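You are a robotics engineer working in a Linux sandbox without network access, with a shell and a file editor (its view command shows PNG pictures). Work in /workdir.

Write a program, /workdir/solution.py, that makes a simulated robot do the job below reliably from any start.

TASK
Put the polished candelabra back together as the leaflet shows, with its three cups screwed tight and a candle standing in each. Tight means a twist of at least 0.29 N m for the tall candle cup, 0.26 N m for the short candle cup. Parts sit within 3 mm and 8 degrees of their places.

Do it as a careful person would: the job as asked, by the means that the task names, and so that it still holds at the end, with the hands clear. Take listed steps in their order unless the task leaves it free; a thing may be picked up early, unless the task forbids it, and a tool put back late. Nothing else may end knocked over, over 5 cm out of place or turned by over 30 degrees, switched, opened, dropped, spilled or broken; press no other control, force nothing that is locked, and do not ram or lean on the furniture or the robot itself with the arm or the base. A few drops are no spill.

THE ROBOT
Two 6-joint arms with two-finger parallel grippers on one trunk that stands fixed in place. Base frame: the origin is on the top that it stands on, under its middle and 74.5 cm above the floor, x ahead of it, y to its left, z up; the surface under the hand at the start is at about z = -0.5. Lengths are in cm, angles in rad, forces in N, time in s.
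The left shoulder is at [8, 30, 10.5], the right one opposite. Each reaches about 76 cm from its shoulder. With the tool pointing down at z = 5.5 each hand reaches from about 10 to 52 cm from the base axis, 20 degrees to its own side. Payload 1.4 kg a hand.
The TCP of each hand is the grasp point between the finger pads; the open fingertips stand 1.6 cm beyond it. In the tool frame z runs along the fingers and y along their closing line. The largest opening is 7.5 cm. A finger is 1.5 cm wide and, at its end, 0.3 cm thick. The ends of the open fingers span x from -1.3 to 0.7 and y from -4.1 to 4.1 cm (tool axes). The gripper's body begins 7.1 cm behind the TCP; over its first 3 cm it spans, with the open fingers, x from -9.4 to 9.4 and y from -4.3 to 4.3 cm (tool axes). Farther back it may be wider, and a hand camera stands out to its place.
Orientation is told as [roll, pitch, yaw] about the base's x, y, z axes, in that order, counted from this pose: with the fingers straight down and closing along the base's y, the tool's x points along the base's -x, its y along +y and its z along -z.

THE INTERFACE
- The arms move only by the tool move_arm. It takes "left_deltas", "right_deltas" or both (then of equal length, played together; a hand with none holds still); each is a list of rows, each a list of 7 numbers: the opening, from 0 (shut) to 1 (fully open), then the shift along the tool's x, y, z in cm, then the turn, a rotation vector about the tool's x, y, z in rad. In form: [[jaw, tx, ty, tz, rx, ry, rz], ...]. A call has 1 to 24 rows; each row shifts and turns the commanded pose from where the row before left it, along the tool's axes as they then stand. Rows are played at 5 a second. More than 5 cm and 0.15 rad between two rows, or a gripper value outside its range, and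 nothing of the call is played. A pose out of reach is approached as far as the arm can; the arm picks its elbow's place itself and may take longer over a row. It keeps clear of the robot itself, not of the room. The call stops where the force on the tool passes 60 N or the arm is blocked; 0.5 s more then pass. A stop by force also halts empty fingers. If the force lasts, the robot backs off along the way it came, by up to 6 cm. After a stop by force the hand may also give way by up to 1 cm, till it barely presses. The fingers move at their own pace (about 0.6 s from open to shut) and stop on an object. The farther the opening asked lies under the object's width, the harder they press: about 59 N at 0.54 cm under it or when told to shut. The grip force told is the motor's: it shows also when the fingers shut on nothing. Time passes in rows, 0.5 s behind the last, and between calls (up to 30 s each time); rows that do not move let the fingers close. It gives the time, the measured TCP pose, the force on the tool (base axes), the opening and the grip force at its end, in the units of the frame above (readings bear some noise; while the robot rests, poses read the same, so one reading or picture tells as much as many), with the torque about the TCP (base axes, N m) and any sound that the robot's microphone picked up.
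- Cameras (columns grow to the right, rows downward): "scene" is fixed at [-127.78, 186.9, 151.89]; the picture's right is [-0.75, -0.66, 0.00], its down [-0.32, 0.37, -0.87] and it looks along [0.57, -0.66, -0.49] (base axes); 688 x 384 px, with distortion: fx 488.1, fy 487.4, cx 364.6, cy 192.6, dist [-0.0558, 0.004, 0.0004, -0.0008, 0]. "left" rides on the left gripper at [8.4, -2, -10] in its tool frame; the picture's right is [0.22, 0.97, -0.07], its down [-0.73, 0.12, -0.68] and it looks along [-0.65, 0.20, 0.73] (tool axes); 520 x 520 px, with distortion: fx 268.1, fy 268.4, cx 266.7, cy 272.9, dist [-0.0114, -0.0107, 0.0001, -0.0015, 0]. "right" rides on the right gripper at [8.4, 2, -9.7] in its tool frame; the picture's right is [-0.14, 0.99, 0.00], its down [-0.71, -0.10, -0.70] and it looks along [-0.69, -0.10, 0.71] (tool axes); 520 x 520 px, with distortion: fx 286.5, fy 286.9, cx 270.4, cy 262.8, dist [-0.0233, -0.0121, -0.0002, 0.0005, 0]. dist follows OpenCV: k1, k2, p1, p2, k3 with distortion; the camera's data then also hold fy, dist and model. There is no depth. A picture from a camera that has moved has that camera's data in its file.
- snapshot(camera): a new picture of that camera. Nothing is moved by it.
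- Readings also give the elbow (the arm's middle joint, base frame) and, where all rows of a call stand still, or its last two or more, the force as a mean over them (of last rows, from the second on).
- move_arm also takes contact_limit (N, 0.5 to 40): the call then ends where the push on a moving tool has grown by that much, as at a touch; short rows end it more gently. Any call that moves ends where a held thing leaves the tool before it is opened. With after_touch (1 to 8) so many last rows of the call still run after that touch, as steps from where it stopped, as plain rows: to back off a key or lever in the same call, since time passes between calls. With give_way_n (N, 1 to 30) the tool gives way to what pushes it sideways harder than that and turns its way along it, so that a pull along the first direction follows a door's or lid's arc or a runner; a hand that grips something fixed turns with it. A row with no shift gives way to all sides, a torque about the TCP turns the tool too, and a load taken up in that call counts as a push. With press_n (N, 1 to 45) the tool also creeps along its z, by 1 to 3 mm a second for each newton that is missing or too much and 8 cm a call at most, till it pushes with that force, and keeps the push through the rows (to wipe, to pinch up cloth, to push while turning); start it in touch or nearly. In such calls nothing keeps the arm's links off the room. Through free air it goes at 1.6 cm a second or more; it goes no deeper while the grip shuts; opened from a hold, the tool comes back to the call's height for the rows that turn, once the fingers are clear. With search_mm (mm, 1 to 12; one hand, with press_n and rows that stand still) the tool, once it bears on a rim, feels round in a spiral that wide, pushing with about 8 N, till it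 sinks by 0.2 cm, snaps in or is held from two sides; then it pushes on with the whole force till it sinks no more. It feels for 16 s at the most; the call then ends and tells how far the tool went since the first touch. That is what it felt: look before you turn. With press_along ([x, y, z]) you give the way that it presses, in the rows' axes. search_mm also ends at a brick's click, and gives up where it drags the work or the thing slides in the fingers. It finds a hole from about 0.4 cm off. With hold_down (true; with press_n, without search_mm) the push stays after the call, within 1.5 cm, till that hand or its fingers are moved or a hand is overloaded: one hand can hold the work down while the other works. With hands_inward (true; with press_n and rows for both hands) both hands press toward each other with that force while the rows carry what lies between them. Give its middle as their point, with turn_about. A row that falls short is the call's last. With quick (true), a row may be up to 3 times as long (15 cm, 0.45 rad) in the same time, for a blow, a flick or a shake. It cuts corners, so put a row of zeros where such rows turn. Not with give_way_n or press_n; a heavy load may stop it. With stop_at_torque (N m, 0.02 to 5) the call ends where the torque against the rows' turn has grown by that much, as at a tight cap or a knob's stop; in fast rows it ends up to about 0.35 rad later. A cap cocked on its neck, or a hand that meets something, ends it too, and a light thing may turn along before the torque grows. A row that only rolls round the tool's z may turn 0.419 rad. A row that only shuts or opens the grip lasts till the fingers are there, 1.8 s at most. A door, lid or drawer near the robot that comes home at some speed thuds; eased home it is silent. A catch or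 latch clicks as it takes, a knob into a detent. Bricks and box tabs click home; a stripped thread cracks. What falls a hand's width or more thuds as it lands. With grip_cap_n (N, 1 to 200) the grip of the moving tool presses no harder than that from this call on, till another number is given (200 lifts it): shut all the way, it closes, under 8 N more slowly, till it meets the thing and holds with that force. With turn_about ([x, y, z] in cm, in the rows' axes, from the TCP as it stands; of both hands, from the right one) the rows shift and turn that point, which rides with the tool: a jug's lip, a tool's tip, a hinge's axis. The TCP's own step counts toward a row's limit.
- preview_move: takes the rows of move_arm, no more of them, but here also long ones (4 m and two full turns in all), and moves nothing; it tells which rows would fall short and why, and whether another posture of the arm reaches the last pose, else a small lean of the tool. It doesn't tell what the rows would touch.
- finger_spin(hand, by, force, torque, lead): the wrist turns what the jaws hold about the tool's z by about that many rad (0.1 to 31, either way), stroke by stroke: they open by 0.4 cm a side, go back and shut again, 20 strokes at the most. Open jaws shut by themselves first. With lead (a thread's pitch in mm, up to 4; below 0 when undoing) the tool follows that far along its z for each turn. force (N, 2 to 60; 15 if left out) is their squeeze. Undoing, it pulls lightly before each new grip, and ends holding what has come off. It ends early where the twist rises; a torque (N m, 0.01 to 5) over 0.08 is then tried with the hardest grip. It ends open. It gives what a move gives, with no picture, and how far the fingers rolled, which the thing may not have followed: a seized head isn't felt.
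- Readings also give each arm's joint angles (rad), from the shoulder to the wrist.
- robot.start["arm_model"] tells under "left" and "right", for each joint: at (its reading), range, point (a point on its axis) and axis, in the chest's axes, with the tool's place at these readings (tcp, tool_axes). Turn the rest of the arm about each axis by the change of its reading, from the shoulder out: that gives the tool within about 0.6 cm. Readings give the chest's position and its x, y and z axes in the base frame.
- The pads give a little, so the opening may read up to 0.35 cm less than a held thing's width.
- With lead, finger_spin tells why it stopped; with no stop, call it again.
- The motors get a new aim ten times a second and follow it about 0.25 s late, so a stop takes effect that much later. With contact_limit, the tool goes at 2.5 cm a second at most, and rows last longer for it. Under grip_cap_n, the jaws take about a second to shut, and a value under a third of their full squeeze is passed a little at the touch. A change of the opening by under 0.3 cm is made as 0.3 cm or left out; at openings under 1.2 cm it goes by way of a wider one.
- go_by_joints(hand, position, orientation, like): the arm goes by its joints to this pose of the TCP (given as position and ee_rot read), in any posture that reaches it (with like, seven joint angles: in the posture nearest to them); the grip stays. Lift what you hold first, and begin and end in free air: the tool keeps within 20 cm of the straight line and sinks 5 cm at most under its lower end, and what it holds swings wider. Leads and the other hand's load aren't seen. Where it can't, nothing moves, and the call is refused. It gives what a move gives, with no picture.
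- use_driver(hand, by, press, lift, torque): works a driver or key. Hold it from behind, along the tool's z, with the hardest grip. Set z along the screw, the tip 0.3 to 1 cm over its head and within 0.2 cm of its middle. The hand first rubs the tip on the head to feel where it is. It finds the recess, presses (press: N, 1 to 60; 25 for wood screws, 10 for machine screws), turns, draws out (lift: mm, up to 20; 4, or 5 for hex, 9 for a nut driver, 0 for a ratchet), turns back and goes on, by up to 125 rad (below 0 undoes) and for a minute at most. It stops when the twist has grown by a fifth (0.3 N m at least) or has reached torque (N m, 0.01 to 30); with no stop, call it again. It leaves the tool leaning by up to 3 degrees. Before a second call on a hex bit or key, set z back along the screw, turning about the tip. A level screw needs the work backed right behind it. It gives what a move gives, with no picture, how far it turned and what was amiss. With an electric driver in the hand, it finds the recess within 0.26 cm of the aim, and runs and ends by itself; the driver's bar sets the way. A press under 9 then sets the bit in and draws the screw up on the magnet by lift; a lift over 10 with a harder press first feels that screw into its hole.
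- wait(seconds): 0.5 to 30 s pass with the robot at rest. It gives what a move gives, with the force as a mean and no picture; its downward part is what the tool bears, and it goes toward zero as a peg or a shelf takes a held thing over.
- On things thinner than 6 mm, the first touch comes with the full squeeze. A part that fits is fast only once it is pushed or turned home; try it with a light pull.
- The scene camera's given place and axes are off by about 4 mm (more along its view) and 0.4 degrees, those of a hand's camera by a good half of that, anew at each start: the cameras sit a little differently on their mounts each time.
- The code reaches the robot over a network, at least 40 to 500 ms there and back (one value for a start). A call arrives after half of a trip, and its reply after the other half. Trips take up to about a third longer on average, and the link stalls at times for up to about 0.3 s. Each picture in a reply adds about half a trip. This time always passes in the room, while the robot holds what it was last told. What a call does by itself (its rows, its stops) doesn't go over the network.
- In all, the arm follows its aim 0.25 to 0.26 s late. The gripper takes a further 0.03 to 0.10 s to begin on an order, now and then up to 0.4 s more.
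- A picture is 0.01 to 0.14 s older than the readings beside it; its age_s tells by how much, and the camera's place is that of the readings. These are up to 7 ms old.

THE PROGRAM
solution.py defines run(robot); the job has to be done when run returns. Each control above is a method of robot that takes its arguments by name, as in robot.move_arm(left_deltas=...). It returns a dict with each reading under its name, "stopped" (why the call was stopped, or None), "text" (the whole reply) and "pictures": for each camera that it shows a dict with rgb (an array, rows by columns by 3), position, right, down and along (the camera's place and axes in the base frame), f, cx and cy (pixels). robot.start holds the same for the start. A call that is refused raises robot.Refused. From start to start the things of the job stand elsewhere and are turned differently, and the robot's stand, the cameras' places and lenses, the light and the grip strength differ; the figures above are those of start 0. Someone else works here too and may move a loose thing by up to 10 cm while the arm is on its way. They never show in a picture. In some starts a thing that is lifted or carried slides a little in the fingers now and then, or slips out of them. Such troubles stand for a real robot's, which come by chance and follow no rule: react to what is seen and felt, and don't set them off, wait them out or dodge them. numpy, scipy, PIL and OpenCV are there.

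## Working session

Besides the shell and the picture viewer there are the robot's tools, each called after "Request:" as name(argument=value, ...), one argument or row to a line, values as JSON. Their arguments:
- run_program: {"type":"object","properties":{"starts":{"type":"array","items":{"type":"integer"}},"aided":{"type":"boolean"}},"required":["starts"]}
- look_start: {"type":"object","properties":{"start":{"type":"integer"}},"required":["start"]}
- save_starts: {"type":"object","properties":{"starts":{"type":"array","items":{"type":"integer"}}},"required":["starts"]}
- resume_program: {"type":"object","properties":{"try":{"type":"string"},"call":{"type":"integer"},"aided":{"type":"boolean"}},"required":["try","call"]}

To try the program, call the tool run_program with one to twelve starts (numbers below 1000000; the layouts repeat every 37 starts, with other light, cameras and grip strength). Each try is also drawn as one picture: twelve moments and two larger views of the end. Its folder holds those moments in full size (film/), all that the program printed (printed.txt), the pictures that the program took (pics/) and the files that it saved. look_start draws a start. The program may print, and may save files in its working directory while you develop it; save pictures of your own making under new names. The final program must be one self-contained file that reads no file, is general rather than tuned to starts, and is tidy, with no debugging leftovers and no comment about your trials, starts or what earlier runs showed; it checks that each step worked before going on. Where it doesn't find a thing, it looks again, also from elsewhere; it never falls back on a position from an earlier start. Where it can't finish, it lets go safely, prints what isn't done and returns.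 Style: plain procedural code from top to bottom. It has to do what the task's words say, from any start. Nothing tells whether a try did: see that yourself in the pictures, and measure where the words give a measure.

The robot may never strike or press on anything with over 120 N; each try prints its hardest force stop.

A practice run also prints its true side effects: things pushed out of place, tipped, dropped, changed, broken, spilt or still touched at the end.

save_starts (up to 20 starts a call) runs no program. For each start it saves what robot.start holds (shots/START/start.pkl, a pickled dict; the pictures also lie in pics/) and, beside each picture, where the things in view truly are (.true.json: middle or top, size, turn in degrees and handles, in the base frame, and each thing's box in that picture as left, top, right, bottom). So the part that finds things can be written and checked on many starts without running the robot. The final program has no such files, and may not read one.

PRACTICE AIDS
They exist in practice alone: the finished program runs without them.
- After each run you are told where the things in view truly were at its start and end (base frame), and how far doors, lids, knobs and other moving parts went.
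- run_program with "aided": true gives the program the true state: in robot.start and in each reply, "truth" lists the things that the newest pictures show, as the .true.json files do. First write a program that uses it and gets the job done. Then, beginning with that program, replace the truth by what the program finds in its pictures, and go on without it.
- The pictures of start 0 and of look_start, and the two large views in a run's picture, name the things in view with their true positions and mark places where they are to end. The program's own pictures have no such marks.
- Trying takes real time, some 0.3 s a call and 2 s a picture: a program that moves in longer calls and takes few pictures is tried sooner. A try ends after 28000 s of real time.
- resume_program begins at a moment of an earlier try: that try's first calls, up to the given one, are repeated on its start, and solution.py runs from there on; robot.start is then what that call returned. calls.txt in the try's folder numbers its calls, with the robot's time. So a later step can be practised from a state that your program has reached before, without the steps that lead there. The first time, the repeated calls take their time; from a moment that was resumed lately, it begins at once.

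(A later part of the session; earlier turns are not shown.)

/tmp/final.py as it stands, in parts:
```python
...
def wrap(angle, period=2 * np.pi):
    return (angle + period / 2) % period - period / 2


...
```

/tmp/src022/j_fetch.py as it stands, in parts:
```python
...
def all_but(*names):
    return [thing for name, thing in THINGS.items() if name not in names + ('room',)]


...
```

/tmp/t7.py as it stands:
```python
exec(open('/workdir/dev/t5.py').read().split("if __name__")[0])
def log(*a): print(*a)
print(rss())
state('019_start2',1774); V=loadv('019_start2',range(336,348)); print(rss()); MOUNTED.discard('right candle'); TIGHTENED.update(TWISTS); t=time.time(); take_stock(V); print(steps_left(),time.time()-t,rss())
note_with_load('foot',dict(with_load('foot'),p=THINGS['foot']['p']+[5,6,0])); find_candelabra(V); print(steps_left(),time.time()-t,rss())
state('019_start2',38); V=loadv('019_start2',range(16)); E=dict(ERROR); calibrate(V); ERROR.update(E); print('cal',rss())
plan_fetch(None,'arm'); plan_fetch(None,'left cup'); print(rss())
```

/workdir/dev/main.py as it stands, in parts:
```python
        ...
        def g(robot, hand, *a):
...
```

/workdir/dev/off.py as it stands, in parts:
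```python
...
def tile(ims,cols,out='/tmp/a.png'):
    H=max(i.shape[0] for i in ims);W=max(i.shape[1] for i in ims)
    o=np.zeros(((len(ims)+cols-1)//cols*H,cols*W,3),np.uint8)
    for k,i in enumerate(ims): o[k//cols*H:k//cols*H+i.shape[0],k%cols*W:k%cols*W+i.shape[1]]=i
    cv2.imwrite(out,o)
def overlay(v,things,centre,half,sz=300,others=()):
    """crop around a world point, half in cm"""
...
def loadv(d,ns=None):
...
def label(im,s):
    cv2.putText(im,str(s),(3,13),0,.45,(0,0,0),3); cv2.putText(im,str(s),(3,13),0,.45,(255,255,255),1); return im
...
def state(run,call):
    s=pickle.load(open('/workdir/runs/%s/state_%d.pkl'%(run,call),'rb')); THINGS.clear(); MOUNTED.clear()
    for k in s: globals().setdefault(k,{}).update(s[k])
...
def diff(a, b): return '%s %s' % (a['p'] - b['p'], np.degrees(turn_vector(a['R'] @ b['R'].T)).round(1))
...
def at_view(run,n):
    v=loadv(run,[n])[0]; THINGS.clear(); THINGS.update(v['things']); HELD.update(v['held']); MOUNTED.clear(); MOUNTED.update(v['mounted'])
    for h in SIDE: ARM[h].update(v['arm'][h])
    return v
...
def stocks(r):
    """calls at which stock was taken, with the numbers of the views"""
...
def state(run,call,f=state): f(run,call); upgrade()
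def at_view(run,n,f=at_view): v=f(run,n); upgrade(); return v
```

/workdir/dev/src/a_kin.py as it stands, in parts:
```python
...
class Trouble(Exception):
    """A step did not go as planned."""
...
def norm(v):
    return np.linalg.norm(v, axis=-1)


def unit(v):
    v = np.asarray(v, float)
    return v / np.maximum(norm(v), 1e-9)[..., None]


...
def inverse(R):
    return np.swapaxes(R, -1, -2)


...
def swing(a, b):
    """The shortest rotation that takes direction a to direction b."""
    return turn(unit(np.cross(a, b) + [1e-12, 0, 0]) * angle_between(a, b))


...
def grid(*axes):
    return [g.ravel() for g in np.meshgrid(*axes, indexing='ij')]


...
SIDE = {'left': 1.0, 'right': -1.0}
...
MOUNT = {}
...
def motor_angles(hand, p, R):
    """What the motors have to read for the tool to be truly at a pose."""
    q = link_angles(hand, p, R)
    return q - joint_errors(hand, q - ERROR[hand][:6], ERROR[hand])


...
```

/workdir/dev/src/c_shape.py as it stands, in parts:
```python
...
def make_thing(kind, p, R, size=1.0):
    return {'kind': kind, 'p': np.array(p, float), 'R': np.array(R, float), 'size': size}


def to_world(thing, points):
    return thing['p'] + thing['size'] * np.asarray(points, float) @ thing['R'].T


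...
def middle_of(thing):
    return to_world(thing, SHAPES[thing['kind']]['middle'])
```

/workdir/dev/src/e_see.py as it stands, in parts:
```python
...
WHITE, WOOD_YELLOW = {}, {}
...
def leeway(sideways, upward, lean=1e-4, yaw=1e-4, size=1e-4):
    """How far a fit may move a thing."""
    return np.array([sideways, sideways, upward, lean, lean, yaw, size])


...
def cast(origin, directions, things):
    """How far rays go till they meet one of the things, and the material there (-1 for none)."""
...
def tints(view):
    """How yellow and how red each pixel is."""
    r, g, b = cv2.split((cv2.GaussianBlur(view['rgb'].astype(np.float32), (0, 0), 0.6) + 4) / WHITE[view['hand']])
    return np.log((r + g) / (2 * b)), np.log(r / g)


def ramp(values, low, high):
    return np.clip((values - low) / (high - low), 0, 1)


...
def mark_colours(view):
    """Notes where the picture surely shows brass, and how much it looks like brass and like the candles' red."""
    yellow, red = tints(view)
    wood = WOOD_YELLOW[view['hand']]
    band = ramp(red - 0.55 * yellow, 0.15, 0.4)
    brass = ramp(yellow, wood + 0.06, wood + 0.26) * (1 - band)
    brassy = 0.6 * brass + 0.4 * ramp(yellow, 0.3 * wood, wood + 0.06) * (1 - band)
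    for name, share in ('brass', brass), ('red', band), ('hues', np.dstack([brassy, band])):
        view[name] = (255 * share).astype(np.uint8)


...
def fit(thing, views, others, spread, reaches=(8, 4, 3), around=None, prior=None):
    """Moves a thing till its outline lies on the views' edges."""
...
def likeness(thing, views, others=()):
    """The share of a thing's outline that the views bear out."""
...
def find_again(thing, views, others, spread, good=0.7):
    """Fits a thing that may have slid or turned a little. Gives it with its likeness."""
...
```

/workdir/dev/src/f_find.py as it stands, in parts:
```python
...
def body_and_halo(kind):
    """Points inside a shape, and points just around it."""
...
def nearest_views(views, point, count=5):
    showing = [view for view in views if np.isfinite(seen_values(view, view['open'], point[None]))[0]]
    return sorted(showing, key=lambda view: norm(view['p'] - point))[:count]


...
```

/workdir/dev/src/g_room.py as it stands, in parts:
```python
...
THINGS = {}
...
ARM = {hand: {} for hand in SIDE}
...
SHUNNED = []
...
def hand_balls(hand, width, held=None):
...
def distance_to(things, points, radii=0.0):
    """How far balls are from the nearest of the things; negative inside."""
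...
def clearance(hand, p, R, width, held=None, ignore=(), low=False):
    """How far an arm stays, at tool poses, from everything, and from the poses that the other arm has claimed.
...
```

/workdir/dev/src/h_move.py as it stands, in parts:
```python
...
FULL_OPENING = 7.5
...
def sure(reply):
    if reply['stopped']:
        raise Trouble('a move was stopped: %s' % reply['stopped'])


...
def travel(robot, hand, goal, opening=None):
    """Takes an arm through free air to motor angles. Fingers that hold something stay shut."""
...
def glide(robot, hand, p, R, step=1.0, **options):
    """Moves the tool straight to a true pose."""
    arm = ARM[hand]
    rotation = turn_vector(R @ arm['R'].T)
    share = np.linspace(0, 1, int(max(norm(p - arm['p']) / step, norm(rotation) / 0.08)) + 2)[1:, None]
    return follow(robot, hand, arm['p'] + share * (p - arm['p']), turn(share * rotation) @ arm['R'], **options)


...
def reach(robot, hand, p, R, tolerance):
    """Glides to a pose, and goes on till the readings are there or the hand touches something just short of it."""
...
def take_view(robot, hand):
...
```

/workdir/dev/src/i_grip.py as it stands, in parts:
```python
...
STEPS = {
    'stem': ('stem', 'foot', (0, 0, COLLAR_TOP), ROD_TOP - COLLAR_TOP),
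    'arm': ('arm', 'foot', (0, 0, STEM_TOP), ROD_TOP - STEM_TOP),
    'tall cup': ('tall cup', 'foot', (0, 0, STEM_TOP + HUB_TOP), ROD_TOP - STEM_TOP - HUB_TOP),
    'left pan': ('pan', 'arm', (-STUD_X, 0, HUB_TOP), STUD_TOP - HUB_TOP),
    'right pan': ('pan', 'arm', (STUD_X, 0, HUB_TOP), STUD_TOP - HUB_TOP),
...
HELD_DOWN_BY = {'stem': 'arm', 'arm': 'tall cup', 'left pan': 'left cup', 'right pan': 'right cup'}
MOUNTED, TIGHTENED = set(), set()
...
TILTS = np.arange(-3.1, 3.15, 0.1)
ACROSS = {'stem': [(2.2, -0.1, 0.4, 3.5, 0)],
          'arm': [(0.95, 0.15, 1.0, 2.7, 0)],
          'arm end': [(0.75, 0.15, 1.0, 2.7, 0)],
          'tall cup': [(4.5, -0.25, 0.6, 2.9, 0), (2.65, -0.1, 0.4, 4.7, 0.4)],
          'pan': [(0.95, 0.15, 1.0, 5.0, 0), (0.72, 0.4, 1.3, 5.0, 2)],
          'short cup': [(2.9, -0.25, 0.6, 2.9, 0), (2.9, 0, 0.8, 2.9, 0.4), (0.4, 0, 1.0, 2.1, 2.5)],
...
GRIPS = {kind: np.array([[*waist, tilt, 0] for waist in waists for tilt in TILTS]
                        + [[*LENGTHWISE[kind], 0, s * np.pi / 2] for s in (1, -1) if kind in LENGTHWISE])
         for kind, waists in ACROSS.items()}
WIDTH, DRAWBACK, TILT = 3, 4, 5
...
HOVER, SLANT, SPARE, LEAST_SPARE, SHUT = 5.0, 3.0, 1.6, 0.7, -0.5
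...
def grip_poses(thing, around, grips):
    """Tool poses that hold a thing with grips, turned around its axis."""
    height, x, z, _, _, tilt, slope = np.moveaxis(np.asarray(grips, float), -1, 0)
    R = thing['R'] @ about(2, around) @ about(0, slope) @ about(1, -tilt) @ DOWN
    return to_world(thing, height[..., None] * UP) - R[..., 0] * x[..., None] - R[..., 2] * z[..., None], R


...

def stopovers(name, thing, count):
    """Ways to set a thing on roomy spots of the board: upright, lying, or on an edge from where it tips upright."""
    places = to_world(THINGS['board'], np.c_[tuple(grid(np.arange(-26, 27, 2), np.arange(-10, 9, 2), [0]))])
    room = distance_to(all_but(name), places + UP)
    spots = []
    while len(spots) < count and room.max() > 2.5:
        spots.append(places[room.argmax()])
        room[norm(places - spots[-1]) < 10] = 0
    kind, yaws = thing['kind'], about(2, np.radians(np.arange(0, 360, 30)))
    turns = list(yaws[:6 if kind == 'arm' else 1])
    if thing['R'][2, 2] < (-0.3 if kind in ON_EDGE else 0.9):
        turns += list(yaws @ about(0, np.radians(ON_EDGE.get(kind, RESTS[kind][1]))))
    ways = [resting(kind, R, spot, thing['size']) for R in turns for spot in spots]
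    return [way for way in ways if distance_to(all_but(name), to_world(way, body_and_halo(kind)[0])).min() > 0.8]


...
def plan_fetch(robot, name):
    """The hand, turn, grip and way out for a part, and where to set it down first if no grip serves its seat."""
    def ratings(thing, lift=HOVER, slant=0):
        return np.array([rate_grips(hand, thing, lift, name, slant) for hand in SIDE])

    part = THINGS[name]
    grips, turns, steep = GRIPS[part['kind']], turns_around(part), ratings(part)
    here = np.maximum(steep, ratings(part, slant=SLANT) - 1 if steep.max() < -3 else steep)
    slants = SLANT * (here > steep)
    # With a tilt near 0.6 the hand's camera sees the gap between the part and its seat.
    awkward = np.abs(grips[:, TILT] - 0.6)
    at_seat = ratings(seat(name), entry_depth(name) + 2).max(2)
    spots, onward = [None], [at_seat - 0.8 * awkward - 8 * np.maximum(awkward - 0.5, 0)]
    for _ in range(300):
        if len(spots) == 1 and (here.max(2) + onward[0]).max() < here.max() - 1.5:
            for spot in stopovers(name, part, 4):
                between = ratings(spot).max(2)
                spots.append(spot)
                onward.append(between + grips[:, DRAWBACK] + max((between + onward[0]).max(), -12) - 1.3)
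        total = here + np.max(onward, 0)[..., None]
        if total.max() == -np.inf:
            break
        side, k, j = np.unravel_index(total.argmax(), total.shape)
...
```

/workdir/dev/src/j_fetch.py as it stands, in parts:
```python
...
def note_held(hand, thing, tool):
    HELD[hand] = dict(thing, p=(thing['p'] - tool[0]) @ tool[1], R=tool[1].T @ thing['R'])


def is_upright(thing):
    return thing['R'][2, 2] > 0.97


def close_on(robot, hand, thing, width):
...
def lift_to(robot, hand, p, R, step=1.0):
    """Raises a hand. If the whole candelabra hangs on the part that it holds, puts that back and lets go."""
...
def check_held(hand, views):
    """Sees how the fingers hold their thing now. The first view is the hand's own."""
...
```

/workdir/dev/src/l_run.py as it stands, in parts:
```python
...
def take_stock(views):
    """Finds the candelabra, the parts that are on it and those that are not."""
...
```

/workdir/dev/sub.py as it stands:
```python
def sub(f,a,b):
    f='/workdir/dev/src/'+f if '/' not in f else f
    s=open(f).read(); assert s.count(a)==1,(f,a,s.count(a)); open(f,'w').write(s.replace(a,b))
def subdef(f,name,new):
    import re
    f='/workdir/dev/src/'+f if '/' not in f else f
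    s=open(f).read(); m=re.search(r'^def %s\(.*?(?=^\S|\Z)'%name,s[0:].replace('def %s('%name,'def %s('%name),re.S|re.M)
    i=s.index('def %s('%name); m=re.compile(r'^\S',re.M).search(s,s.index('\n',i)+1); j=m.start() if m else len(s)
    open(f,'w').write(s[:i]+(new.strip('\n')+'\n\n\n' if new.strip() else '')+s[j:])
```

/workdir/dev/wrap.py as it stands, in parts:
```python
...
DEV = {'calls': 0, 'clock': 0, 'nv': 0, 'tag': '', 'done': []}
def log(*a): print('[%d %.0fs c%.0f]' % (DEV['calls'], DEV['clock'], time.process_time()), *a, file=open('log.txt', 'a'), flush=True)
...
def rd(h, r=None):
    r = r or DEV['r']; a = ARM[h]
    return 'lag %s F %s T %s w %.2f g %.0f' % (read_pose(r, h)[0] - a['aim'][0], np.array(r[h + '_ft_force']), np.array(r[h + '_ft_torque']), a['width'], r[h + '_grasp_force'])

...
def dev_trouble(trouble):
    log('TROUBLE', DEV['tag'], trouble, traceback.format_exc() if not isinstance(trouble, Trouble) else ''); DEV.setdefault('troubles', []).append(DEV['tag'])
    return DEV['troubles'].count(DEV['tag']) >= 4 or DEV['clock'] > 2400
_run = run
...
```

View /tmp/a.png

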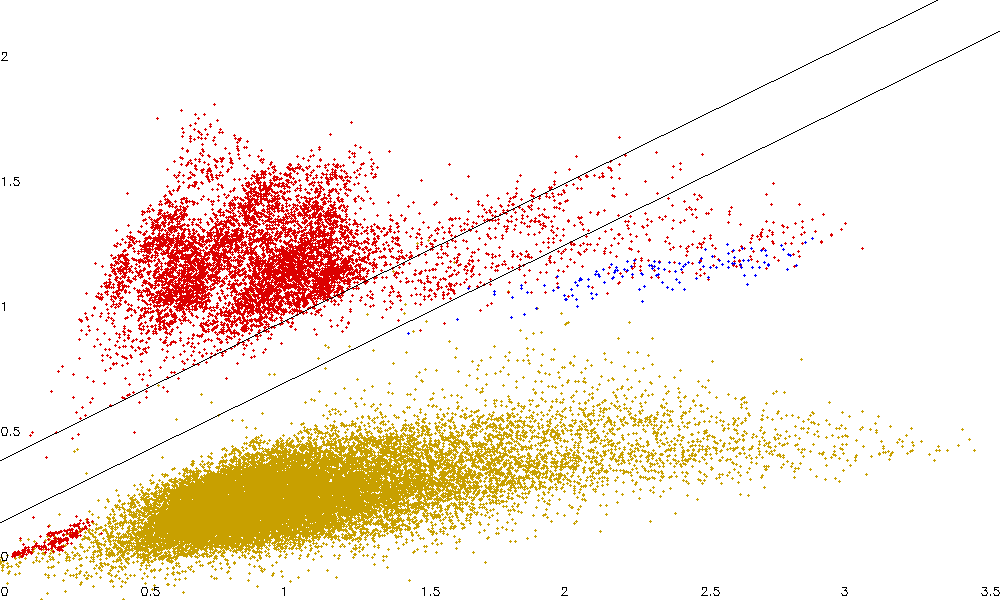

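```bash
cd /workdir/dev; python3 - <<'EOF'
exec(open('sub.py').read())
sub('e_see.py',"ramp(red - 0.55 * yellow, 0.15, 0.4)","ramp(red - 0.55 * np.minimum(yellow, 1.05), 0.15, 0.4)")
EOF
cat > /tmp/c9.py <<'EOF'
exec(open('/workdir/dev/off.py').read())
def rng(t):
    t=np.round(t,1); return ' '.join('%g..%g'%(a[0],a[-1]) for a in np.split(t,np.nonzero(np.diff(t)>.15)[0]+1) if len(a))
for kind in 'stem','tall cup','short cup','pan','candle','arm':
    thing = make_thing(kind, [0,0,0], np.eye(3)); G=GRIPS[kind]
    x, z = grid(np.arange(-5, 0.8, 0.15), np.arange(-3, 1.6, 0.15))
    pad = np.c_[x, 0*x, z][x > z - 2.2]
    p, R = grip_poses(thing, 0, G)
    pts=(p + R[..., 1] * (G[:, WIDTH, None] / 2 + 0.25))[:, None] + pad @ inverse(R)
    new=distance_to([thing], pts).min(1)>0
    old=np.array([distance_to([thing],p[k]+(b:=hand_balls('left',G[k,WIDTH]+.5))[:,:3]@R[k].T,b[:,3]).min()>0 for k in range(len(G))]) if not state('033_start118',38) else 0
    for w in range(len(ACROSS[kind])):
        s=slice(w*63,w*63+63); print(kind,ACROSS[kind][w],'old',rng(TILTS[old[s]]),'| both',rng(TILTS[(old&new)[s]]))
    print('   lengthwise',old[63*len(ACROSS[kind]):],new[63*len(ACROSS[kind]):])
EOF
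OMP_NUM_THREADS=1 python3 /tmp/c9.py; cd ../runs; grep -h 'plan tall cup' 02[1-9]*/log.txt 03*/log.txt | sed -E 's/.*cup (left|right) (\[[^]]*\]).*/\2/' | tr -s ' ' | sort | uniq -c; grep -h 'bad width' -B4 02[1-9]*/log.txt 03*/log.txt | grep -E 'bad width' | cut -c1-140; grep -B3 -A3 'pick look.* 0.36' 033_start125/log.txt | cut -c1-180;  grep -B6 -A1 'held back' 033_start121/log.txt | cut -c1-220
```

```text
stem (2.2, -0.1, 0.4, 3.5, 0) old -3.1..3.1 | both -3.1..3.1
   lengthwise [ True  True] [ True  True]
tall cup (4.5, -0.25, 0.6, 2.9, 0) old -1.4..2 | both -1.2..1.9
tall cup (2.65, -0.1, 0.4, 4.7, 0.4) old -3.1..3.1 | both -3.1..3.1
   lengthwise [ True  True] [ True  True]
short cup (2.9, -0.25, 0.6, 2.9, 0) old -3.1..3.1 | both -3.1..3.1
short cup (2.9, 0, 0.8, 2.9, 0.4) old -3.1..3.1 | both -3.1..3.1
short cup (0.4, 0, 1.0, 2.1, 2.5) old -3.1..-0.7 1.6..3.1 | both -3.1..-0.9 1.7..3.1
   lengthwise [ True  True] [ True  True]
pan (0.95, 0.15, 1.0, 5.0, 0) old -3.1..3.1 | both -3.1..3.1
pan (0.72, 0.4, 1.3, 5.0, 2) old -3.1..3.1 | both -3.1..3.1
   lengthwise [] []
candle (6.5, -0.2, 0.2, 2.0, 0) old -2.6..2.8 | both -2.6..2.8
candle (6.0, 0, 0.9, 2.0, 0.4) old -3.1..3.1 | both -3.1..3.1
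candle (9.0, 0, 0.9, 2.0, 2) old -2.1..2.9 | both -2.1..2.9
candle (1.2, 0, 0.9, 2.0, 2) old -3.1..-0.3 0.9..3.1 | both -3.1..-0.3 0.9..3.1
   lengthwise [] []
arm (0.95, 0.15, 1.0, 2.7, 0) old -3.1..-2.1 -0.4..1.3 3..3.1 | both -3.1..-2.2 -0.3..1.3 3..3.1
   lengthwise [ True  True] [ True  True]
      1 [ 4.5 -0.25 0.6 2.9 -1.3 0. ]
      1 [ 4.5 -0.25 0.6 2.9 -1.5 0. ]
      1 [ 4.5 -0.25 0.6 2.9 0. -0.8 0. ]
      5 [ 4.5 -0.25 0.6 2.9 0. -1.5 0. ]
     37 [ 4.5 -0.25 0.6 2.9 0. 0.6 0. ]
      1 [ 4.5 -0.25 0.6 2.9 0. 0.8 0. ]
      1 [ 4.5 -0.25 0.6 2.9 0. 1.1 0. ]
      1 [ 4.5 -0.25 0.6 2.9 0. 1.9 0. ]
     21 [ 4.5 -0.25 0.6 2.9 0.6 0. ]
      1 [ 4.5 -0.25 0.6 2.9 0.9 0. ]
[2065 3199s c437] bad width lag [-1.58  0.77  0.79] F [-3.  -0.6 10.4] T [0.01 0.11 0.05] w 0.00 g 0
[2159 3390s c464] bad width lag [-0.1   0.07 -0.07] F [-0.7 -0.1 -0.1] T [0.01 0.   0.02] w 0.00 g 8
[160 291s c50] bad width lag [ 0.13  0.03 -0.09] F [0.  0.1 0.2] T [-0.05  0.02  0.  ] w 3.93 g 59
[211 411s c67] bad width lag [ 0.13 -0.13 -0.24] F [-1.  -2.3  2.2] T [ 0.02 -0.07  0.  ] w 4.16 g 59
[297 602s c84] bad width lag [-0.01  0.03  0.1 ] F [-1.8 -0.4  3.1] T [-0.03 -0.09  0.04] w 3.95 g 59
[386 802s c101] bad width lag [ 0.05 -0.04  0.02] F [ 0.1  1.4 -0.6] T [-0.01  0.03 -0.02] w 4.12 g 59
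[409 620s c53] SAVE before left pan
[410 624s c53] REGAIN left [ 0.38 -1.42  2.15 -1.04  0.26 -0.45]
[414 631s c54] plan left pan left [0.95 0.15 1.   5.   0.   0.6  0.  ] -0.2 here -0.1 slant 0.0 refused 0 None
[416 636s c54] pick look left pan 70 0.36 [ 0.09 -0.42  0.02] [ 0.  -0.1 -1. ]
[416 636s c54] TROUBLE left pan the pan is no longer where it was 
[451 713s c55]    foot [ 0.03 -0.06  0.01] [ 0.  -0.  -0.3] 0.77 yaw -0.6
[451 713s c56]    arm [ 0. -0.  0.] [-0.  -0.   0.5]
[444 559s c65]    foot [0.06 0.02 0.02] [0.  0.  0.2] 0.74 yaw -2.9
[444 559s c66]    arm [ 0.  0. -0.] [ 0. -0.  0.]
[444 559s c66] SEATED right pan 0.83 [-0.02 -0.01  0.01] [ 2.3 -0.4  0. ] 
[444 559s c66] SAVE before left cup
[448 568s c75] plan left cup right [ 2.9  -0.25  0.6   2.9   0.   -0.9   0.  ] -4.1 here -1.4 slant 0.0 refused 0 (array([24.17, 20.05,  0.98]), array([-0.5 , -0.86,  0.14]))
[450 583s c75] pick look left cup 79 0.74 [-0.12  0.03 -0.02] [-1.3 -0.5  0.3]
[453 586s c75] TROUBLE left cup the right arm is held back 
[491 661s c77]    foot [ 0.09 -0.09  0.01] [ 0.  -0.  -0.6] 0.76 yaw -3.5
```

```bash
cd /workdir/dev; python3 - <<'EOF'
exec(open('sub.py').read())
sub('i_grip.py','''def stopovers(name, thing, count):''','''@cache
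def fouled_grips(kind):
    """Which grips would close on a wider place of a part than the one that they are meant for."""
    thing, grips = make_thing(kind, [0, 0, 0], np.eye(3)), GRIPS[kind]
    x, z = grid(np.arange(-5, 0.8, 0.15), np.arange(-3, 1.6, 0.15))
    p, R = grip_poses(thing, 0, grips)
    pad = (p + R[..., 1] * (grips[:, WIDTH, None] / 2 + 0.15))[:, None] + np.c_[x, 0 * x, z][x > z - 2.2] @ inverse(R)
    return distance_to([thing], pad).min(1) < 0


def hidden_share(name, cameras):
    """How much of a part other things hide from cameras at some places."""
    points = to_world(THINGS[name], body_and_halo(THINGS[name]['kind'])[0][:10])
    return np.mean([cast(point, unit(cameras - point), all_but(name))[0] < norm(cameras - point) for point in points], 0)


def stopovers(name, thing, count):''')
sub('i_grip.py','''    slants = SLANT * (here > steep)
''','''    slants = SLANT * (here > steep)
    here[:, fouled_grips(part['kind'])] = -np.inf
    for hand, rating in zip(SIDE, here):
        k, j = np.nonzero(np.isfinite(rating))
        p, R = grip_poses(part, turns[j], grips[k])
        rating[k, j] -= 4 * hidden_share(name, p + R @ MOUNT[hand][0]) ** 2
''')
subdef('j_fetch.py','pick_up','''def see_part(robot, hand, name):
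    """Sees with a hand's own camera how a part lies, unless other things hide it."""
    thing, view = THINGS[name], take_view(robot, hand)
    log('hidden %.1f' % hidden_share(name, view['p'][None])[0])  #dev
    if hidden_share(name, view['p'][None])[0] < 0.75:
        spread = leeway(0.5, 0.05, 0.01 if is_upright(thing) else 0.05, 0.15)
        seen, rating = find_again(thing, [view], all_but(name), spread)
        log('pick look', name, DEV['nv'] - 1, '%.2f' % rating, diff(seen, thing))  #dev
        if rating < 0.45:
            raise Trouble('the %s is no longer where it was' % thing['kind'])
        if thing['kind'] != 'arm':
            seen['R'] = swing(thing['R'][:, 2], seen['R'][:, 2]) @ thing['R']
        THINGS[name] = seen
    return THINGS[name]


def pick_up(robot, hand, name, around, grip, way):
    """Grips and lifts a part. If that goes wrong, the grip stays among the shunned ones."""
    thing, arm = THINGS[name], ARM[hand]
    width = grip[WIDTH] * thing['size']
    p, R = grip_poses(thing, around, grip)
    SHUNNED.append((hand, p, R))
    room = clearance(hand, p[None], R[None], width + LEAST_SPARE, ignore=[name], low=True)[0]
    opening = min(width + LEAST_SPARE + room, width + SPARE, FULL_OPENING)
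    travel(robot, hand, motor_angles(hand, p + HOVER * way, R), opening)
    for _ in range(2):
        height = (arm['p'] - p) @ way
        p, R = grip_poses(see_part(robot, hand, name), around, grip)
        if height > 1:
            sure(glide(robot, hand, p + height * way, R))
        reach(robot, hand, p, R, 0.08)
    log('at grip', arm['p'] - p, rd(hand))  #dev
    close_on(robot, hand, thing, width)
    log('shut', arm['p'] - p, rd(hand))  #dev
    note_held(hand, THINGS.pop(name), (p, R))
    lift_to(robot, hand, p + HOVER * way, R)
    arm['sag'] = np.zeros(6)
    check_held(hand, [take_view(robot, hand)])
    SHUNNED.pop()
''')
EOF
cat > /tmp/c10.py <<'EOF'
import re,glob,collections,numpy as np
S=collections.defaultdict(list)
for f in sorted(glob.glob('/workdir/runs/0[23]*/log.txt')):
    r=f.split('/')[-2]
    if int(r[:3])<27 or int(r.split('start')[1].split('_')[0])>1000: continue
    tag=''
    for l in open(f):
        if m:=re.search(r'SAVE before (screwing )?(left |right |middle )?(.*)',l): tag=m[3]
        for k,p in ('held',r'\] held \d+ (\d\.\d\d)'),('set down',r'set down \d+ (\d\.\d\d)'),('foot',r'  foot .*\] (\d\.\d\d) yaw'),('cup',r'\] cup (\d\.\d\d)'),('seated',r'SEATED [a-z ]+ (\d\.\d\d)'),('seat',r'\] seat [a-z ]+ (\d\.\d\d).*False'):
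            if m:=re.search(p,l): S[k].append((float(m[1]),r[9:],l.split()[0][1:],tag))
for k,v in S.items(): print(k,len(v),'med %.2f'%np.median([x[0] for x in v]),' '.join('%.2f@%s:%s(%s)'%x for x in sorted(v)[:7]))
EOF
python3 /tmp/c10.py; grep -E 'found left pan' ../runs/033_start125/log.txt
```

```text
foot 1420 med 0.70 0.39@17:38() 0.39@20:690(cup) 0.42@20:383(pan) 0.44@112:654(cup) 0.45@17:290(stem) 0.46@112:63(stem) 0.46@21:87(stem)
held 1040 med 0.81 0.22@114:57(stem) 0.36@20:977(candle) 0.39@114:52(stem) 0.46@20:957(candle) 0.47@20:951(candle) 0.56@23:414(pan) 0.58@116:173(tall cup)
seated 232 med 0.81 0.54@20:982(candle) 0.59@20:926(candle) 0.60@113:883(cup) 0.62@118:146(arm) 0.63@20:341(tall cup) 0.65@18:833(cup) 0.65@20:881(candle)
cup 227 med 0.79 0.47@20:324(tall cup) 0.53@20:278(tall cup) 0.57@19:284(tall cup) 0.58@119:196(tall cup) 0.60@112:367(tall cup) 0.60@113:359(tall cup) 0.60@21:781(cup)
set down 21 med 0.85 0.62@15:516(cup) 0.68@120:499(cup) 0.68@18:651(cup) 0.70@19:708(cup) 0.80@23:433(pan) 0.81@26:408(pan) 0.84@112:688(cup)
seat 40 med 0.79 0.62@119:1024(candle) 0.62@119:1024(candle) 0.64@119:1024(candle) 0.68@115:1071(candle) 0.68@23:1132(candle) 0.69@112:1040(candle) 0.69@23:1132(candle)
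[38 81s c31] found left pan [33.27 17.7   1.42] [-0.01 -0.01  1.  ]
[451 713s c60] found left pan [38.8  20.5   1.39] [-0.  0.  1.]
```

```bash
cd /workdir/dev; cat > /tmp/c11.py <<'EOF'
exec(open('/workdir/dev/off.py').read())
is_allowed=lambda *a:True
for k in 'stem','arm','tall cup','short cup','pan','candle': print(k,fouled_grips(k).sum(),GRIPS[k][fouled_grips(k)][:,5][[0,-1]] if fouled_grips(k).any() else '', fouled_grips(k)[-2:])
print(TILTS[~fouled_grips('tall cup')[:63]][[0,-1]],TILTS[~fouled_grips('arm')[:63]])
for r,name in ('033_start118','tall cup'),('033_start124','left pan'):
    c=[int(l.split()[0][1:]) for l in open('/workdir/runs/%s/log.txt'%r) if 'SAVE before '+name in l][1]
    state(r,c); SHUNNED.clear()
    for _ in range(4):
        t0=time.process_time(); h,a,g,w,s=plan_fetch(None,name); p,R=grip_poses(THINGS[name],a,g); SHUNNED.append((h,p,R)); print('   hidden',hidden_share(name,np.array([p+R@MOUNT[h][0],p+5*w+R@MOUNT[h][0]])),'%.0fs'%(time.process_time()-t0))
for r,name,n in ('033_start121','left candle',151),('033_start121','left candle',233):
    v=at_view(r,n); print(find_again(THINGS[name],[v],all_but(name),leeway(0.5,0.05,0.03,0.15))[1],hidden_share(name,v['p'][None]))
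EOF
OMP_NUM_THREADS=1 python3 /tmp/c11.py | cut -c1-170; cd ../runs; for r in 02[79]_start?? 03[03]_start??? ; do grep -B4 -E '\] seat .*True|STOCK' $r/log.txt | grep '  foot' | sed -E 's/.*\] (0\.[0-9]+) yaw.*/\1/' | tr '\n' ' '; done
```

```text
stem 0  [False False]
arm 22 [-2.1  2.6] [False False]
tall cup 31 [-3.1  3.1] [False False]
short cup 28 [-0.9  1.8] [False False]
pan 0  [False False]
candle 0  [False False]
[-1.2  1.9] [-3.1 -3.  -2.9 -2.8 -2.7 -2.6 -2.5 -2.4 -2.3 -2.2 -0.3 -0.2 -0.1  0.   0.1  0.2  0.3  0.4  0.5  0.6  0.7  0.8  0.9  1.   1.1  1.2  1.3  1.4  1.5  1.6  1.7  1
  3.   3.1]
plan tall cup left [ 2.65 -0.1   0.4   4.7   0.4  -1.7   0.  ] -2.0 here -0.5 slant 0.0 refused 0 (array([24.7 ,  7.94,  1.11]), array([0.79, 0.46, 0.41]))
   hidden [0. 0.] 9s
plan tall cup right [ 2.65 -0.1   0.4   4.7   0.4  -1.6   0.  ] -2.7 here -1.1 slant 0.0 refused 0 (array([ 32.94, -34.09,   1.11]), array([0.  , 0.91, 0.41]))
   hidden [0. 0.] 9s
plan tall cup right [ 4.5  -0.25  0.6   2.9   0.    1.7   0.  ] -2.7 here -1.1 slant 0.0 refused 0 (array([ 32.94, -34.09,   1.11]), array([0.  , 0.91, 0.41]))
   hidden [0. 0.] 9s
plan tall cup left [ 2.65 -0.1   0.4   4.7   0.4  -1.3   0.  ] -3.3 here -1.7 slant 0.0 refused 0 (array([24.7 ,  7.94,  1.11]), array([0.79, 0.46, 0.41]))
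   hidden [0. 0.] 10s
plan left pan left [ 0.95  0.15  1.    5.    0.   -0.4   0.  ] -2.0 here -0.4 slant 0.0 refused 0 (array([40.77, 30.19,  0.55]), array([0., 0., 1.]))
   hidden [0.2 0.3] 1s
plan left pan left [ 0.95  0.15  1.    5.    0.   -0.3   0.  ] -2.8 here -1.2 slant 0.0 refused 0 (array([40.77, 30.19,  0.55]), array([0., 0., 1.]))
   hidden [0.4 0.7] 1s
plan left pan left [0.95 0.15 1.   5.   0.   0.8  0.  ] -4.5 here -4.1 slant 0.0 refused 0 None
   hidden [0. 0.] 0s
plan left pan left [ 0.95  0.15  1.    5.    0.   -0.4   0.  ] -5.8 here -4.2 slant 0.0 refused 0 (array([40.77, 30.19,  0.55]), array([0., 0., 1.]))
   hidden [1.  0.8] 1s
0.7487223279152542 [0.3]
0.7210071723110034 [0.3]
0.72 0.66 0.70 0.75 0.74 0.39 0.56 0.53 0.52 0.55 0.71 0.67 0.65 0.75 0.76 0.79 0.86 0.68 0.69 0.73 0.70 0.71 0.72 0.69 0.73 0.74 0.74 0.69 0.81 0.79 0.74 0.74 0.73 0.78 0.72 0.70 0.66 0.77 0.67 0.66 0.73 0.75 0.75 0.69 0.72 0.79 0.70 0.76 0.77 0.70 0.73 0.70 0.68 0.78 0.80 0.78 0.73 0.77 
```

```bash
cd /workdir/dev; R=($(ls ../runs | grep -E '^033') 027_start20 029_start54); (OMP_NUM_THREADS=1 timeout 570 python3 t7.py /tmp/a.png 027_start20 029_start54 030_start23 029_start22 027_start15 027_start18 2>&1 | cut -c1-200) > /tmp/o1.txt & cat > /tmp/t7b.py <<'EOF'
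exec(open('/workdir/dev/off.py').read())
cv2.setNumThreads(1)
L=[]; log=lambda *a:L.append(a)
for r in sys.argv[1:]:
    S=stocks(r)
    for c in min(S),max(S):
        V=loadv(r,S[c]); at_view(r,S[c][-1])
        if not THINGS: state(r,c)
        old=dict(THINGS); L.clear(); take_stock(V)
        how=[x for l in L if l[0]=='STOCK' for x in l[1]]
        print(r[9:],c,[h for h in how if 'anyhow' in h or float(h[-4:])<.7],[l[1:3] for l in L if l[0]=='seat' and float(l[2])<.7],[(k,np.round(norm(THINGS[k]['p']-old[k]['p']),1) if k in THINGS else 'gone') for k in STEPS if k in old and (k not in THINGS or norm(THINGS[k]['p']-old[k]['p'])>.4)],flush=True)
EOF
OMP_NUM_THREADS=1 timeout 570 python3 /tmp/t7b.py $(ls ../runs | grep -E '^033') 2>&1 | cut -c1-220; wait; cat /tmp/o1.txt
```

```text
112 38 ['tall cup anyhow 0.92'] [('stem', '0.23')] []
112 1040 [] [('middle candle', '0.69')] []
113 38 [] [('stem', '0.31')] []
113 1063 [] [('left cup', '0.64')] []
114 38 ['short cup anyhow 0.92'] [('stem', '0.21')] []
114 1075 [] [] []
115 38 ['tall cup anyhow 0.93'] [('stem', '0.20')] []
115 1071 [] [('middle candle', '0.68')] []
116 38 ['candle likely 0.69'] [('stem', '0.17')] []
116 1104 [] [] []
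118 38 [] [('stem', '0.23')] []
118 373 ['tall cup anyhow 0.90'] [('tall cup', '0.23')] []
119 38 [] [('stem', '0.27')] []
119 1024 [] [] []
120 38 [] [('stem', '0.20')] []
120 1135 [] [] []
121 38 ['candle likely 0.67', 'candle likely 0.65', 'candle likely 0.63'] [('stem', '0.21')] []
121 1146 ['candle anyhow 0.56', 'candle anyhow 0.54', 'candle anyhow 0.50'] [('left candle', '0.09')] []
122 38 [] [('stem', '0.27')] []
122 997 [] [] []
124 38 ['short cup anyhow 0.85'] [('stem', '0.28')] []
124 538 ['candle likely 0.69', 'candle likely 0.66', 'short cup anyhow 0.70'] [('left pan', '0.32')] []
125 38 [] [('stem', '0.23')] []
125 1123 [] [] []
20 38 16 16s ['candle likely 0.66', 'candle likely 0.65'] [('stem', '0.15')] 
20 1023 15 3s [] [] 
54 73 16 18s [] [('stem', '0.19')] 
54 472 16 6s [] [('left pan', '0.32')] 
54 607 15 4s [] [('left cup', '0.53')] 
54 1302 12 2s [] [('tall cup', '0.54')] 
23 38 16 19s [] [('stem', '0.30')] 
23 739 14 4s ['candle likely 0.69', 'candle likely 0.65'] [('right cup', '0.38')] 
23 1132 15 3s [] [] 
22 38 16 16s [] [('stem', '0.19')] 
22 411 16 6s [] [('left pan', '0.40')] 
22 1077 14 3s [] [] 
15 38 16 22s ['tall cup anyhow 0.95'] [('stem', '0.25')] 
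15 79 16 14s [] [('stem', '0.23')] 
15 1080 14 2s [] [] 
18 38 16 21s ['tall cup anyhow 0.79'] [('stem', '0.26')] 
18 1013 15 2s [] [] 
['232528', '147808']
```

```bash
cd /workdir/dev; cat > /tmp/c12.py <<'EOF'
exec(open('/workdir/dev/off.py').read())
L=[]; log=lambda *a:L.append(a)
r='033_start121'; S=stocks(r); c=max(S); V=loadv(r,S[c]); at_view(r,S[c][-1]); take_stock(V); ims=[]; print(WHITE,WOOD_YELLOW)
for n in 'left candle','right candle':
    t=THINGS[n]; nv=nearest_views(V,middle_of(t)); print(t['p'])
    ims+=[label(overlay(v,[t],middle_of(t),7,250,all_but(n)),'%s %.2f d%.0f'%(v['hand'],likeness(t,[v],all_but(n)),norm(v['p']-t['p']))) for v in nv]
ims+=[overlay(dict(v,rgb=np.dstack([v['hues'][...,1],v['hues'][...,0],0*v['red']])),[t],middle_of(t),7,250,all_but(n)) for v in nv]
tile(ims,5)
EOF
OMP_NUM_THREADS=1 python3 /tmp/c12.py
```

```text
{'left': array([0.98, 1.  , 0.89], dtype=float32), 'right': array([1.06, 1.  , 0.83], dtype=float32)} {'left': np.float32(0.2548277), 'right': np.float32(0.29203478)}
[ 45.16 -18.41   0.07]
[ 46.56 -28.8   -0.15]
```

View /tmp/a.png

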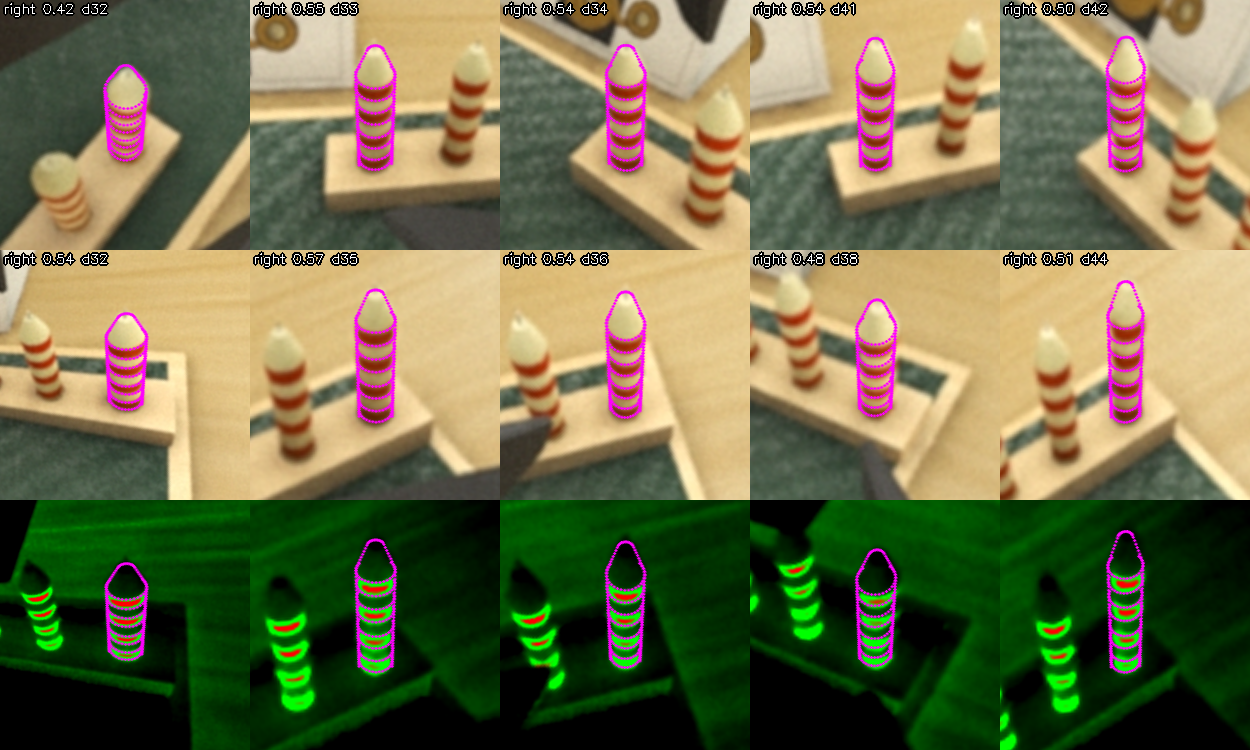

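```bash
cd /workdir/dev; cat > /tmp/c13.py <<'EOF'
exec(open('/workdir/dev/off.py').read())
cv2.setNumThreads(1)
def mc(view,k,lo,hi,sz,cap=1.05):
    yellow, red = tints(view)
    wood = WOOD_YELLOW[view['hand']]
    red = red - 0.55 * np.minimum(yellow, cap)
    band = ramp(red + k*ramp(cv2.dilate(red,np.ones((sz,sz))),lo,hi), 0.15, 0.4)
    brass = ramp(yellow, wood + 0.06, wood + 0.26) * (1 - band)
    brassy = 0.6 * brass + 0.4 * ramp(yellow, 0.3 * wood, wood + 0.06) * (1 - band)
    for name, share in ('brass', brass), ('red', band), ('hues', np.dstack([brassy, band])):
        view[name] = (255 * share).astype(np.uint8)
for r in sys.argv[1:]:
    S=stocks(r)
    for c in min(S),max(S):
        V=loadv(r,S[c]); at_view(r,S[c][-1])
        if os.path.exists('/workdir/runs/%s/state_%d.pkl'%(r,c)): state(r,c)
        o=[]
        for P in (0,0,1,3),(.2,.05,.25,7),(.3,.05,.3,7):
            for v in V: mc(v,*P)
            R={}
            for n in STEPS:
                if n in THINGS and not (n in MOUNTED and n in HELD_DOWN_BY):
                    nv=nearest_views(V,middle_of(THINGS[n])); R[n]=likeness(fit(THINGS[n],nv,all_but(n),leeway(.3,.3,.03,.05),(7,4,2)),nv,all_but(n))
            b=[x for n,x in R.items() if 'candle' not in n]
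            o.append('c %.2f b %.2f/%.2f'%(min(x for n,x in R.items() if 'candle' in n),min(b),np.mean(b)))
        print(r[9:],c,' | '.join(o),flush=True)
EOF
OMP_NUM_THREADS=1 timeout 570 python3 /tmp/c13.py 027_start20 029_start54 030_start23 029_start22 033_start112 033_start115 > /tmp/o1.txt & OMP_NUM_THREADS=1 timeout 570 python3 /tmp/c13.py 033_start121 033_start124 033_start119 033_start116 033_start118 033_start113; wait; cat /tmp/o1.txt
```

```text
121 38 c 0.66 b 0.80/0.86 | c 0.79 b 0.80/0.86 | c 0.82 b 0.80/0.86
121 1146 c 0.53 b 0.89/0.91 | c 0.67 b 0.89/0.91 | c 0.70 b 0.89/0.91
124 38 c 0.74 b 0.76/0.84 | c 0.82 b 0.76/0.84 | c 0.80 b 0.76/0.84
124 538 c 0.67 b 0.67/0.78 | c 0.73 b 0.67/0.78 | c 0.71 b 0.67/0.78
119 38 c 0.77 b 0.82/0.85 | c 0.82 b 0.82/0.85 | c 0.83 b 0.82/0.85
119 1024 c 0.77 b 0.76/0.80 | c 0.81 b 0.76/0.79 | c 0.79 b 0.75/0.79
116 38 c 0.71 b 0.79/0.87 | c 0.78 b 0.79/0.87 | c 0.78 b 0.79/0.87
116 1104 c 0.74 b 0.72/0.76 | c 0.77 b 0.73/0.75 | c 0.75 b 0.72/0.75
118 38 c 0.79 b 0.82/0.86 | c 0.83 b 0.82/0.86 | c 0.78 b 0.82/0.86
118 373 c 0.71 b 0.60/0.77 | c 0.77 b 0.60/0.77 | c 0.72 b 0.60/0.77
113 38 c 0.75 b 0.83/0.88 | c 0.81 b 0.83/0.88 | c 0.81 b 0.83/0.88
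113 1063 c 0.71 b 0.63/0.69 | c 0.79 b 0.63/0.67 | c 0.78 b 0.59/0.65
20 38 c 0.68 b 0.82/0.87 | c 0.76 b 0.82/0.87 | c 0.76 b 0.82/0.87
20 1023 c 0.72 b 0.79/0.80 | c 0.77 b 0.77/0.80 | c 0.74 b 0.77/0.79
54 73 c 0.78 b 0.83/0.88 | c 0.84 b 0.83/0.88 | c 0.84 b 0.83/0.88
54 1302 c 0.77 b 0.57/0.72 | c 0.83 b 0.55/0.71 | c 0.80 b 0.53/0.70
23 38 c 0.81 b 0.81/0.88 | c 0.85 b 0.81/0.88 | c 0.83 b 0.81/0.88
23 1132 c 0.70 b 0.60/0.73 | c 0.74 b 0.60/0.72 | c 0.71 b 0.60/0.72
22 38 c 0.77 b 0.83/0.88 | c 0.79 b 0.83/0.88 | c 0.74 b 0.83/0.88
22 1077 c 0.85 b 0.70/0.77 | c 0.83 b 0.69/0.76 | c 0.74 b 0.68/0.75
112 38 c 0.80 b 0.83/0.89 | c 0.83 b 0.83/0.89 | c 0.80 b 0.83/0.89
112 1040 c 0.74 b 0.76/0.80 | c 0.75 b 0.76/0.79 | c 0.71 b 0.74/0.79
115 38 c 0.77 b 0.84/0.87 | c 0.81 b 0.84/0.87 | c 0.75 b 0.84/0.87
115 1071 c 0.68 b 0.78/0.79 | c 0.69 b 0.77/0.78 | c 0.63 b 0.77/0.78
```

```bash
cd /workdir/dev; python3 - <<'EOF'
exec(open('sub.py').read())
sub('e_see.py',"""    band = ramp(red - 0.55 * np.minimum(yellow, 1.05), 0.15, 0.4)
""","""    red -= 0.55 * np.minimum(yellow, 1.05)
    # Blur pales the edges of the thin bands, so less will do next to a clear red.
    band = ramp(red + 0.2 * ramp(cv2.dilate(red, np.ones((7, 7))), 0.05, 0.25), 0.15, 0.4)
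""")
sub('i_grip.py','''    return np.mean([cast(point, unit(cameras - point), all_but(name))[0] < norm(cameras - point) for point in points], 0)''','''    return np.mean([cast(p, unit(cameras - p), all_but(name))[0] < norm(cameras - p) for p in points], 0)''')
sub('/workdir/dev/wrap.py',">= 4 or DEV['clock'] > 2400",">= 5 or DEV['clock'] > 3000")
EOF
head -c 1500 mock.py; OMP_NUM_THREADS=1 timeout 500 python3 mock.py 201 202 203 2>&1 | tail -8 | cut -c1-200 & OMP_NUM_THREADS=1 timeout 500 python3 mock.py 204 205 206 2>&1 | tail -8 | cut -c1-200; wait; python3 final.py /tmp/f.py; ./mk.sh main.py
```

```text
# whole job with a perfect robot and perfect sight, on made-up layouts: mock.py seed...
exec(open('/workdir/dev/off.py').read())
import json,traceback
L=[]; log=lambda *a:L.append(a); save=shot=lambda *a:0; rd=lambda *a:'lag F T  T '; truth=lambda *a:''
class Robot:
    class Refused(Exception): pass
    def __init__(s): s.pose={h:forward(h,mirrored(h,PARK))[:2] for h in SIDE}; s.w={h:7.5 for h in SIDE}
    def reply(s):
        r={'stopped':None,'text':''}
        for h,(p,R) in s.pose.items(): r.update({h+'_position':p,h+'_ee_rot':Rotation.from_matrix(R@DOWN).as_euler('xyz'),h+'_gripper_width':s.w[h],h+'_joint angles':0,h+'_ft_force':np.zeros(3),h+'_ft_torque':np.zeros(3)})
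        return r
    def move_arm(s,**k):
        for h in SIDE:
            for row in k.get(h+'_deltas',[]):
                p,R=s.pose[h]; s.pose[h]=p+R@row[1:4],R@turn(row[4:])
                if row[0]: s.w[h]=row[0]*7.5
        return s.reply()
    def go_by_joints(s,**k): return s.reply()
def is_allowed(*a): return True
def close_on(robot,hand,thing,width): robot.w[hand]=width; set_jaws(robot,hand,0.)
def take_view(robot,hand):
    a=ARM[hand]; return dict(n=0,tool=(a['p'],a['R']),p=camera_pose(hand,a['p'],a['R'],ERROR[hand])[0])
def find_again(t,*a):
    t=dict(t)
    if t['kind'] in ON_EDGE and .05<t['R'][2,2]<.7 and not any(HELD.values()): t=resting(t['kind'],swing(t['R'][:,2],UP)@t['R'],np.r_[middle_of(t)[:2],THINGS['board']['p'][2]],t['size'])
    return t,.9
def fit(t,*a,**k): return dict(t)The left cup is tight at 0.00 N m.
The right cup is tight at 0.00 N m.
204 | [37. 21.] | -105 | 24s
205 | [37. -1.] | -101 | 5s | FAIL arm: the arm had to be pushed free ['fetch']
The tall cup is tight at 0.00 N m.
The left cup is tight at 0.00 N m.
The right cup is tight at 0.00 N m.
206 | [33. 23.] | -78 | 36s
The tall cup is tight at 0.00 N m.
The left cup is tight at 0.00 N m.
The right cup is tight at 0.00 N m.
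202 | [34. 32.] | -96 | 40s
The tall cup is tight at 0.00 N m.
The left cup is tight at 0.00 N m.
The right cup is tight at 0.00 N m.
203 | [33. -7.] | -95 | 45s
2079 lines; 0 over 120
ok 0.4
```

```bash
cd /workdir/dev; tail -c +1500 mock.py | head -40 | cut -c1-260; sed "s/^def is_allowed(\*a): return True/def is_allowed(*a): return True\ndef fouled_grips(k): return np.zeros(len(GRIPS[k]),bool)/" mock.py > /tmp/mock2.py; OMP_NUM_THREADS=1 python3 /tmp/mock2.py 205 | tail -1
```

```text
)
def pinpoint(t,*a): return dict(t),np.zeros((2,3))
def lower(robot,hand,p,R): glide(robot,hand,p,R)
def feels_tight(name): return len(TWISTS[name])>25
def layout(s):
    T={}
    for f in glob.glob('/workdir/shots/%d/pics/*.true.json'%s):
        j=json.load(open(f))
        for t in j if isinstance(j,list) else j['things']: T[t['name'],tuple(t['centre'])]=t
    return list(T.values())
def setup(seed):
    g=np.random.default_rng(seed); rs=sorted(glob.glob('/workdir/runs/02[79]_start??')); r=rs[g.integers(len(rs))]
    state(r.split('/')[-1],min(int(f.split('_')[-1][:-4]) for f in glob.glob(r+'/state_*'))); TIGHTENED.clear(); SHUNNED.clear(); HELD.update(left=None,right=None)
    while True:
        T=layout(g.integers(27))
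        if sum(t['name'] in KIND for t in T)==11: break
    tb=[t for t in T if t['name']=='green project board'][0]; size=tb['size'][0]/66.9; z=THINGS['board']['p'][2]
    while True:
        b=make_thing('board',[g.uniform(29.5,39),g.uniform(-13,15) if g.random()<.6 else g.uniform(15,40),z],about(2,np.radians(g.uniform(-105,-75))),size)
        THINGS.update(board=b,ground=dict(b,kind='ground'),fence=dict(b,kind='fence',size=1.),foot=dict(b,kind='foot'),leaflet=make_thing('leaflet',to_world(b,[g.uniform(-4,12),18.4,-.85]),b['R']))
        for n in STEPS: THINGS.pop(n,None)
        ok=True
        for t in sorted(T,key=lambda t:-t['centre'][1]):
            k=KIND.get(t['name'],'foot')
            if k=='foot': continue
            c=b['p']+b['R']@((np.array(t['centre'])-tb['centre'])@about(2,np.radians(tb['yaw'])))
            c[2]=z-.85*(np.abs(to_local(b,c)[:2])>BOARD_HALF).any()
            lean=min(RESTS[k],key=lambda l:abs(l-t['tilt']))
            th=resting(k,b['R']@about(2,np.radians(t['yaw']-tb['yaw']) if k=='arm' else g.uniform(0,7))@about(1,np.radians(lean)),c,size)
            ok&=distance_to(STAND,c[None])[0]>3 and c[0]>3
            THINGS[[n for n in STEPS if STEPS[n][0]==k and n not in THINGS][0]]=th
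        if ok: break
    robot=Robot(); note_readings(robot.reply())
    for h,a in ARM.items(): a.update(aim=robot.pose[h],opening=7.5,sag=np.zeros(6),claims=[])
    for n in TWISTS: TWISTS[n]=[.03]*3
    return robot,b
if sys.argv[0].endswith('mock.py'):
  for seed in map(int,sys.argv[1:]):
    robot,b=setup(seed); L.clear(); t0=time.process_time(); o=[]
    try:
```

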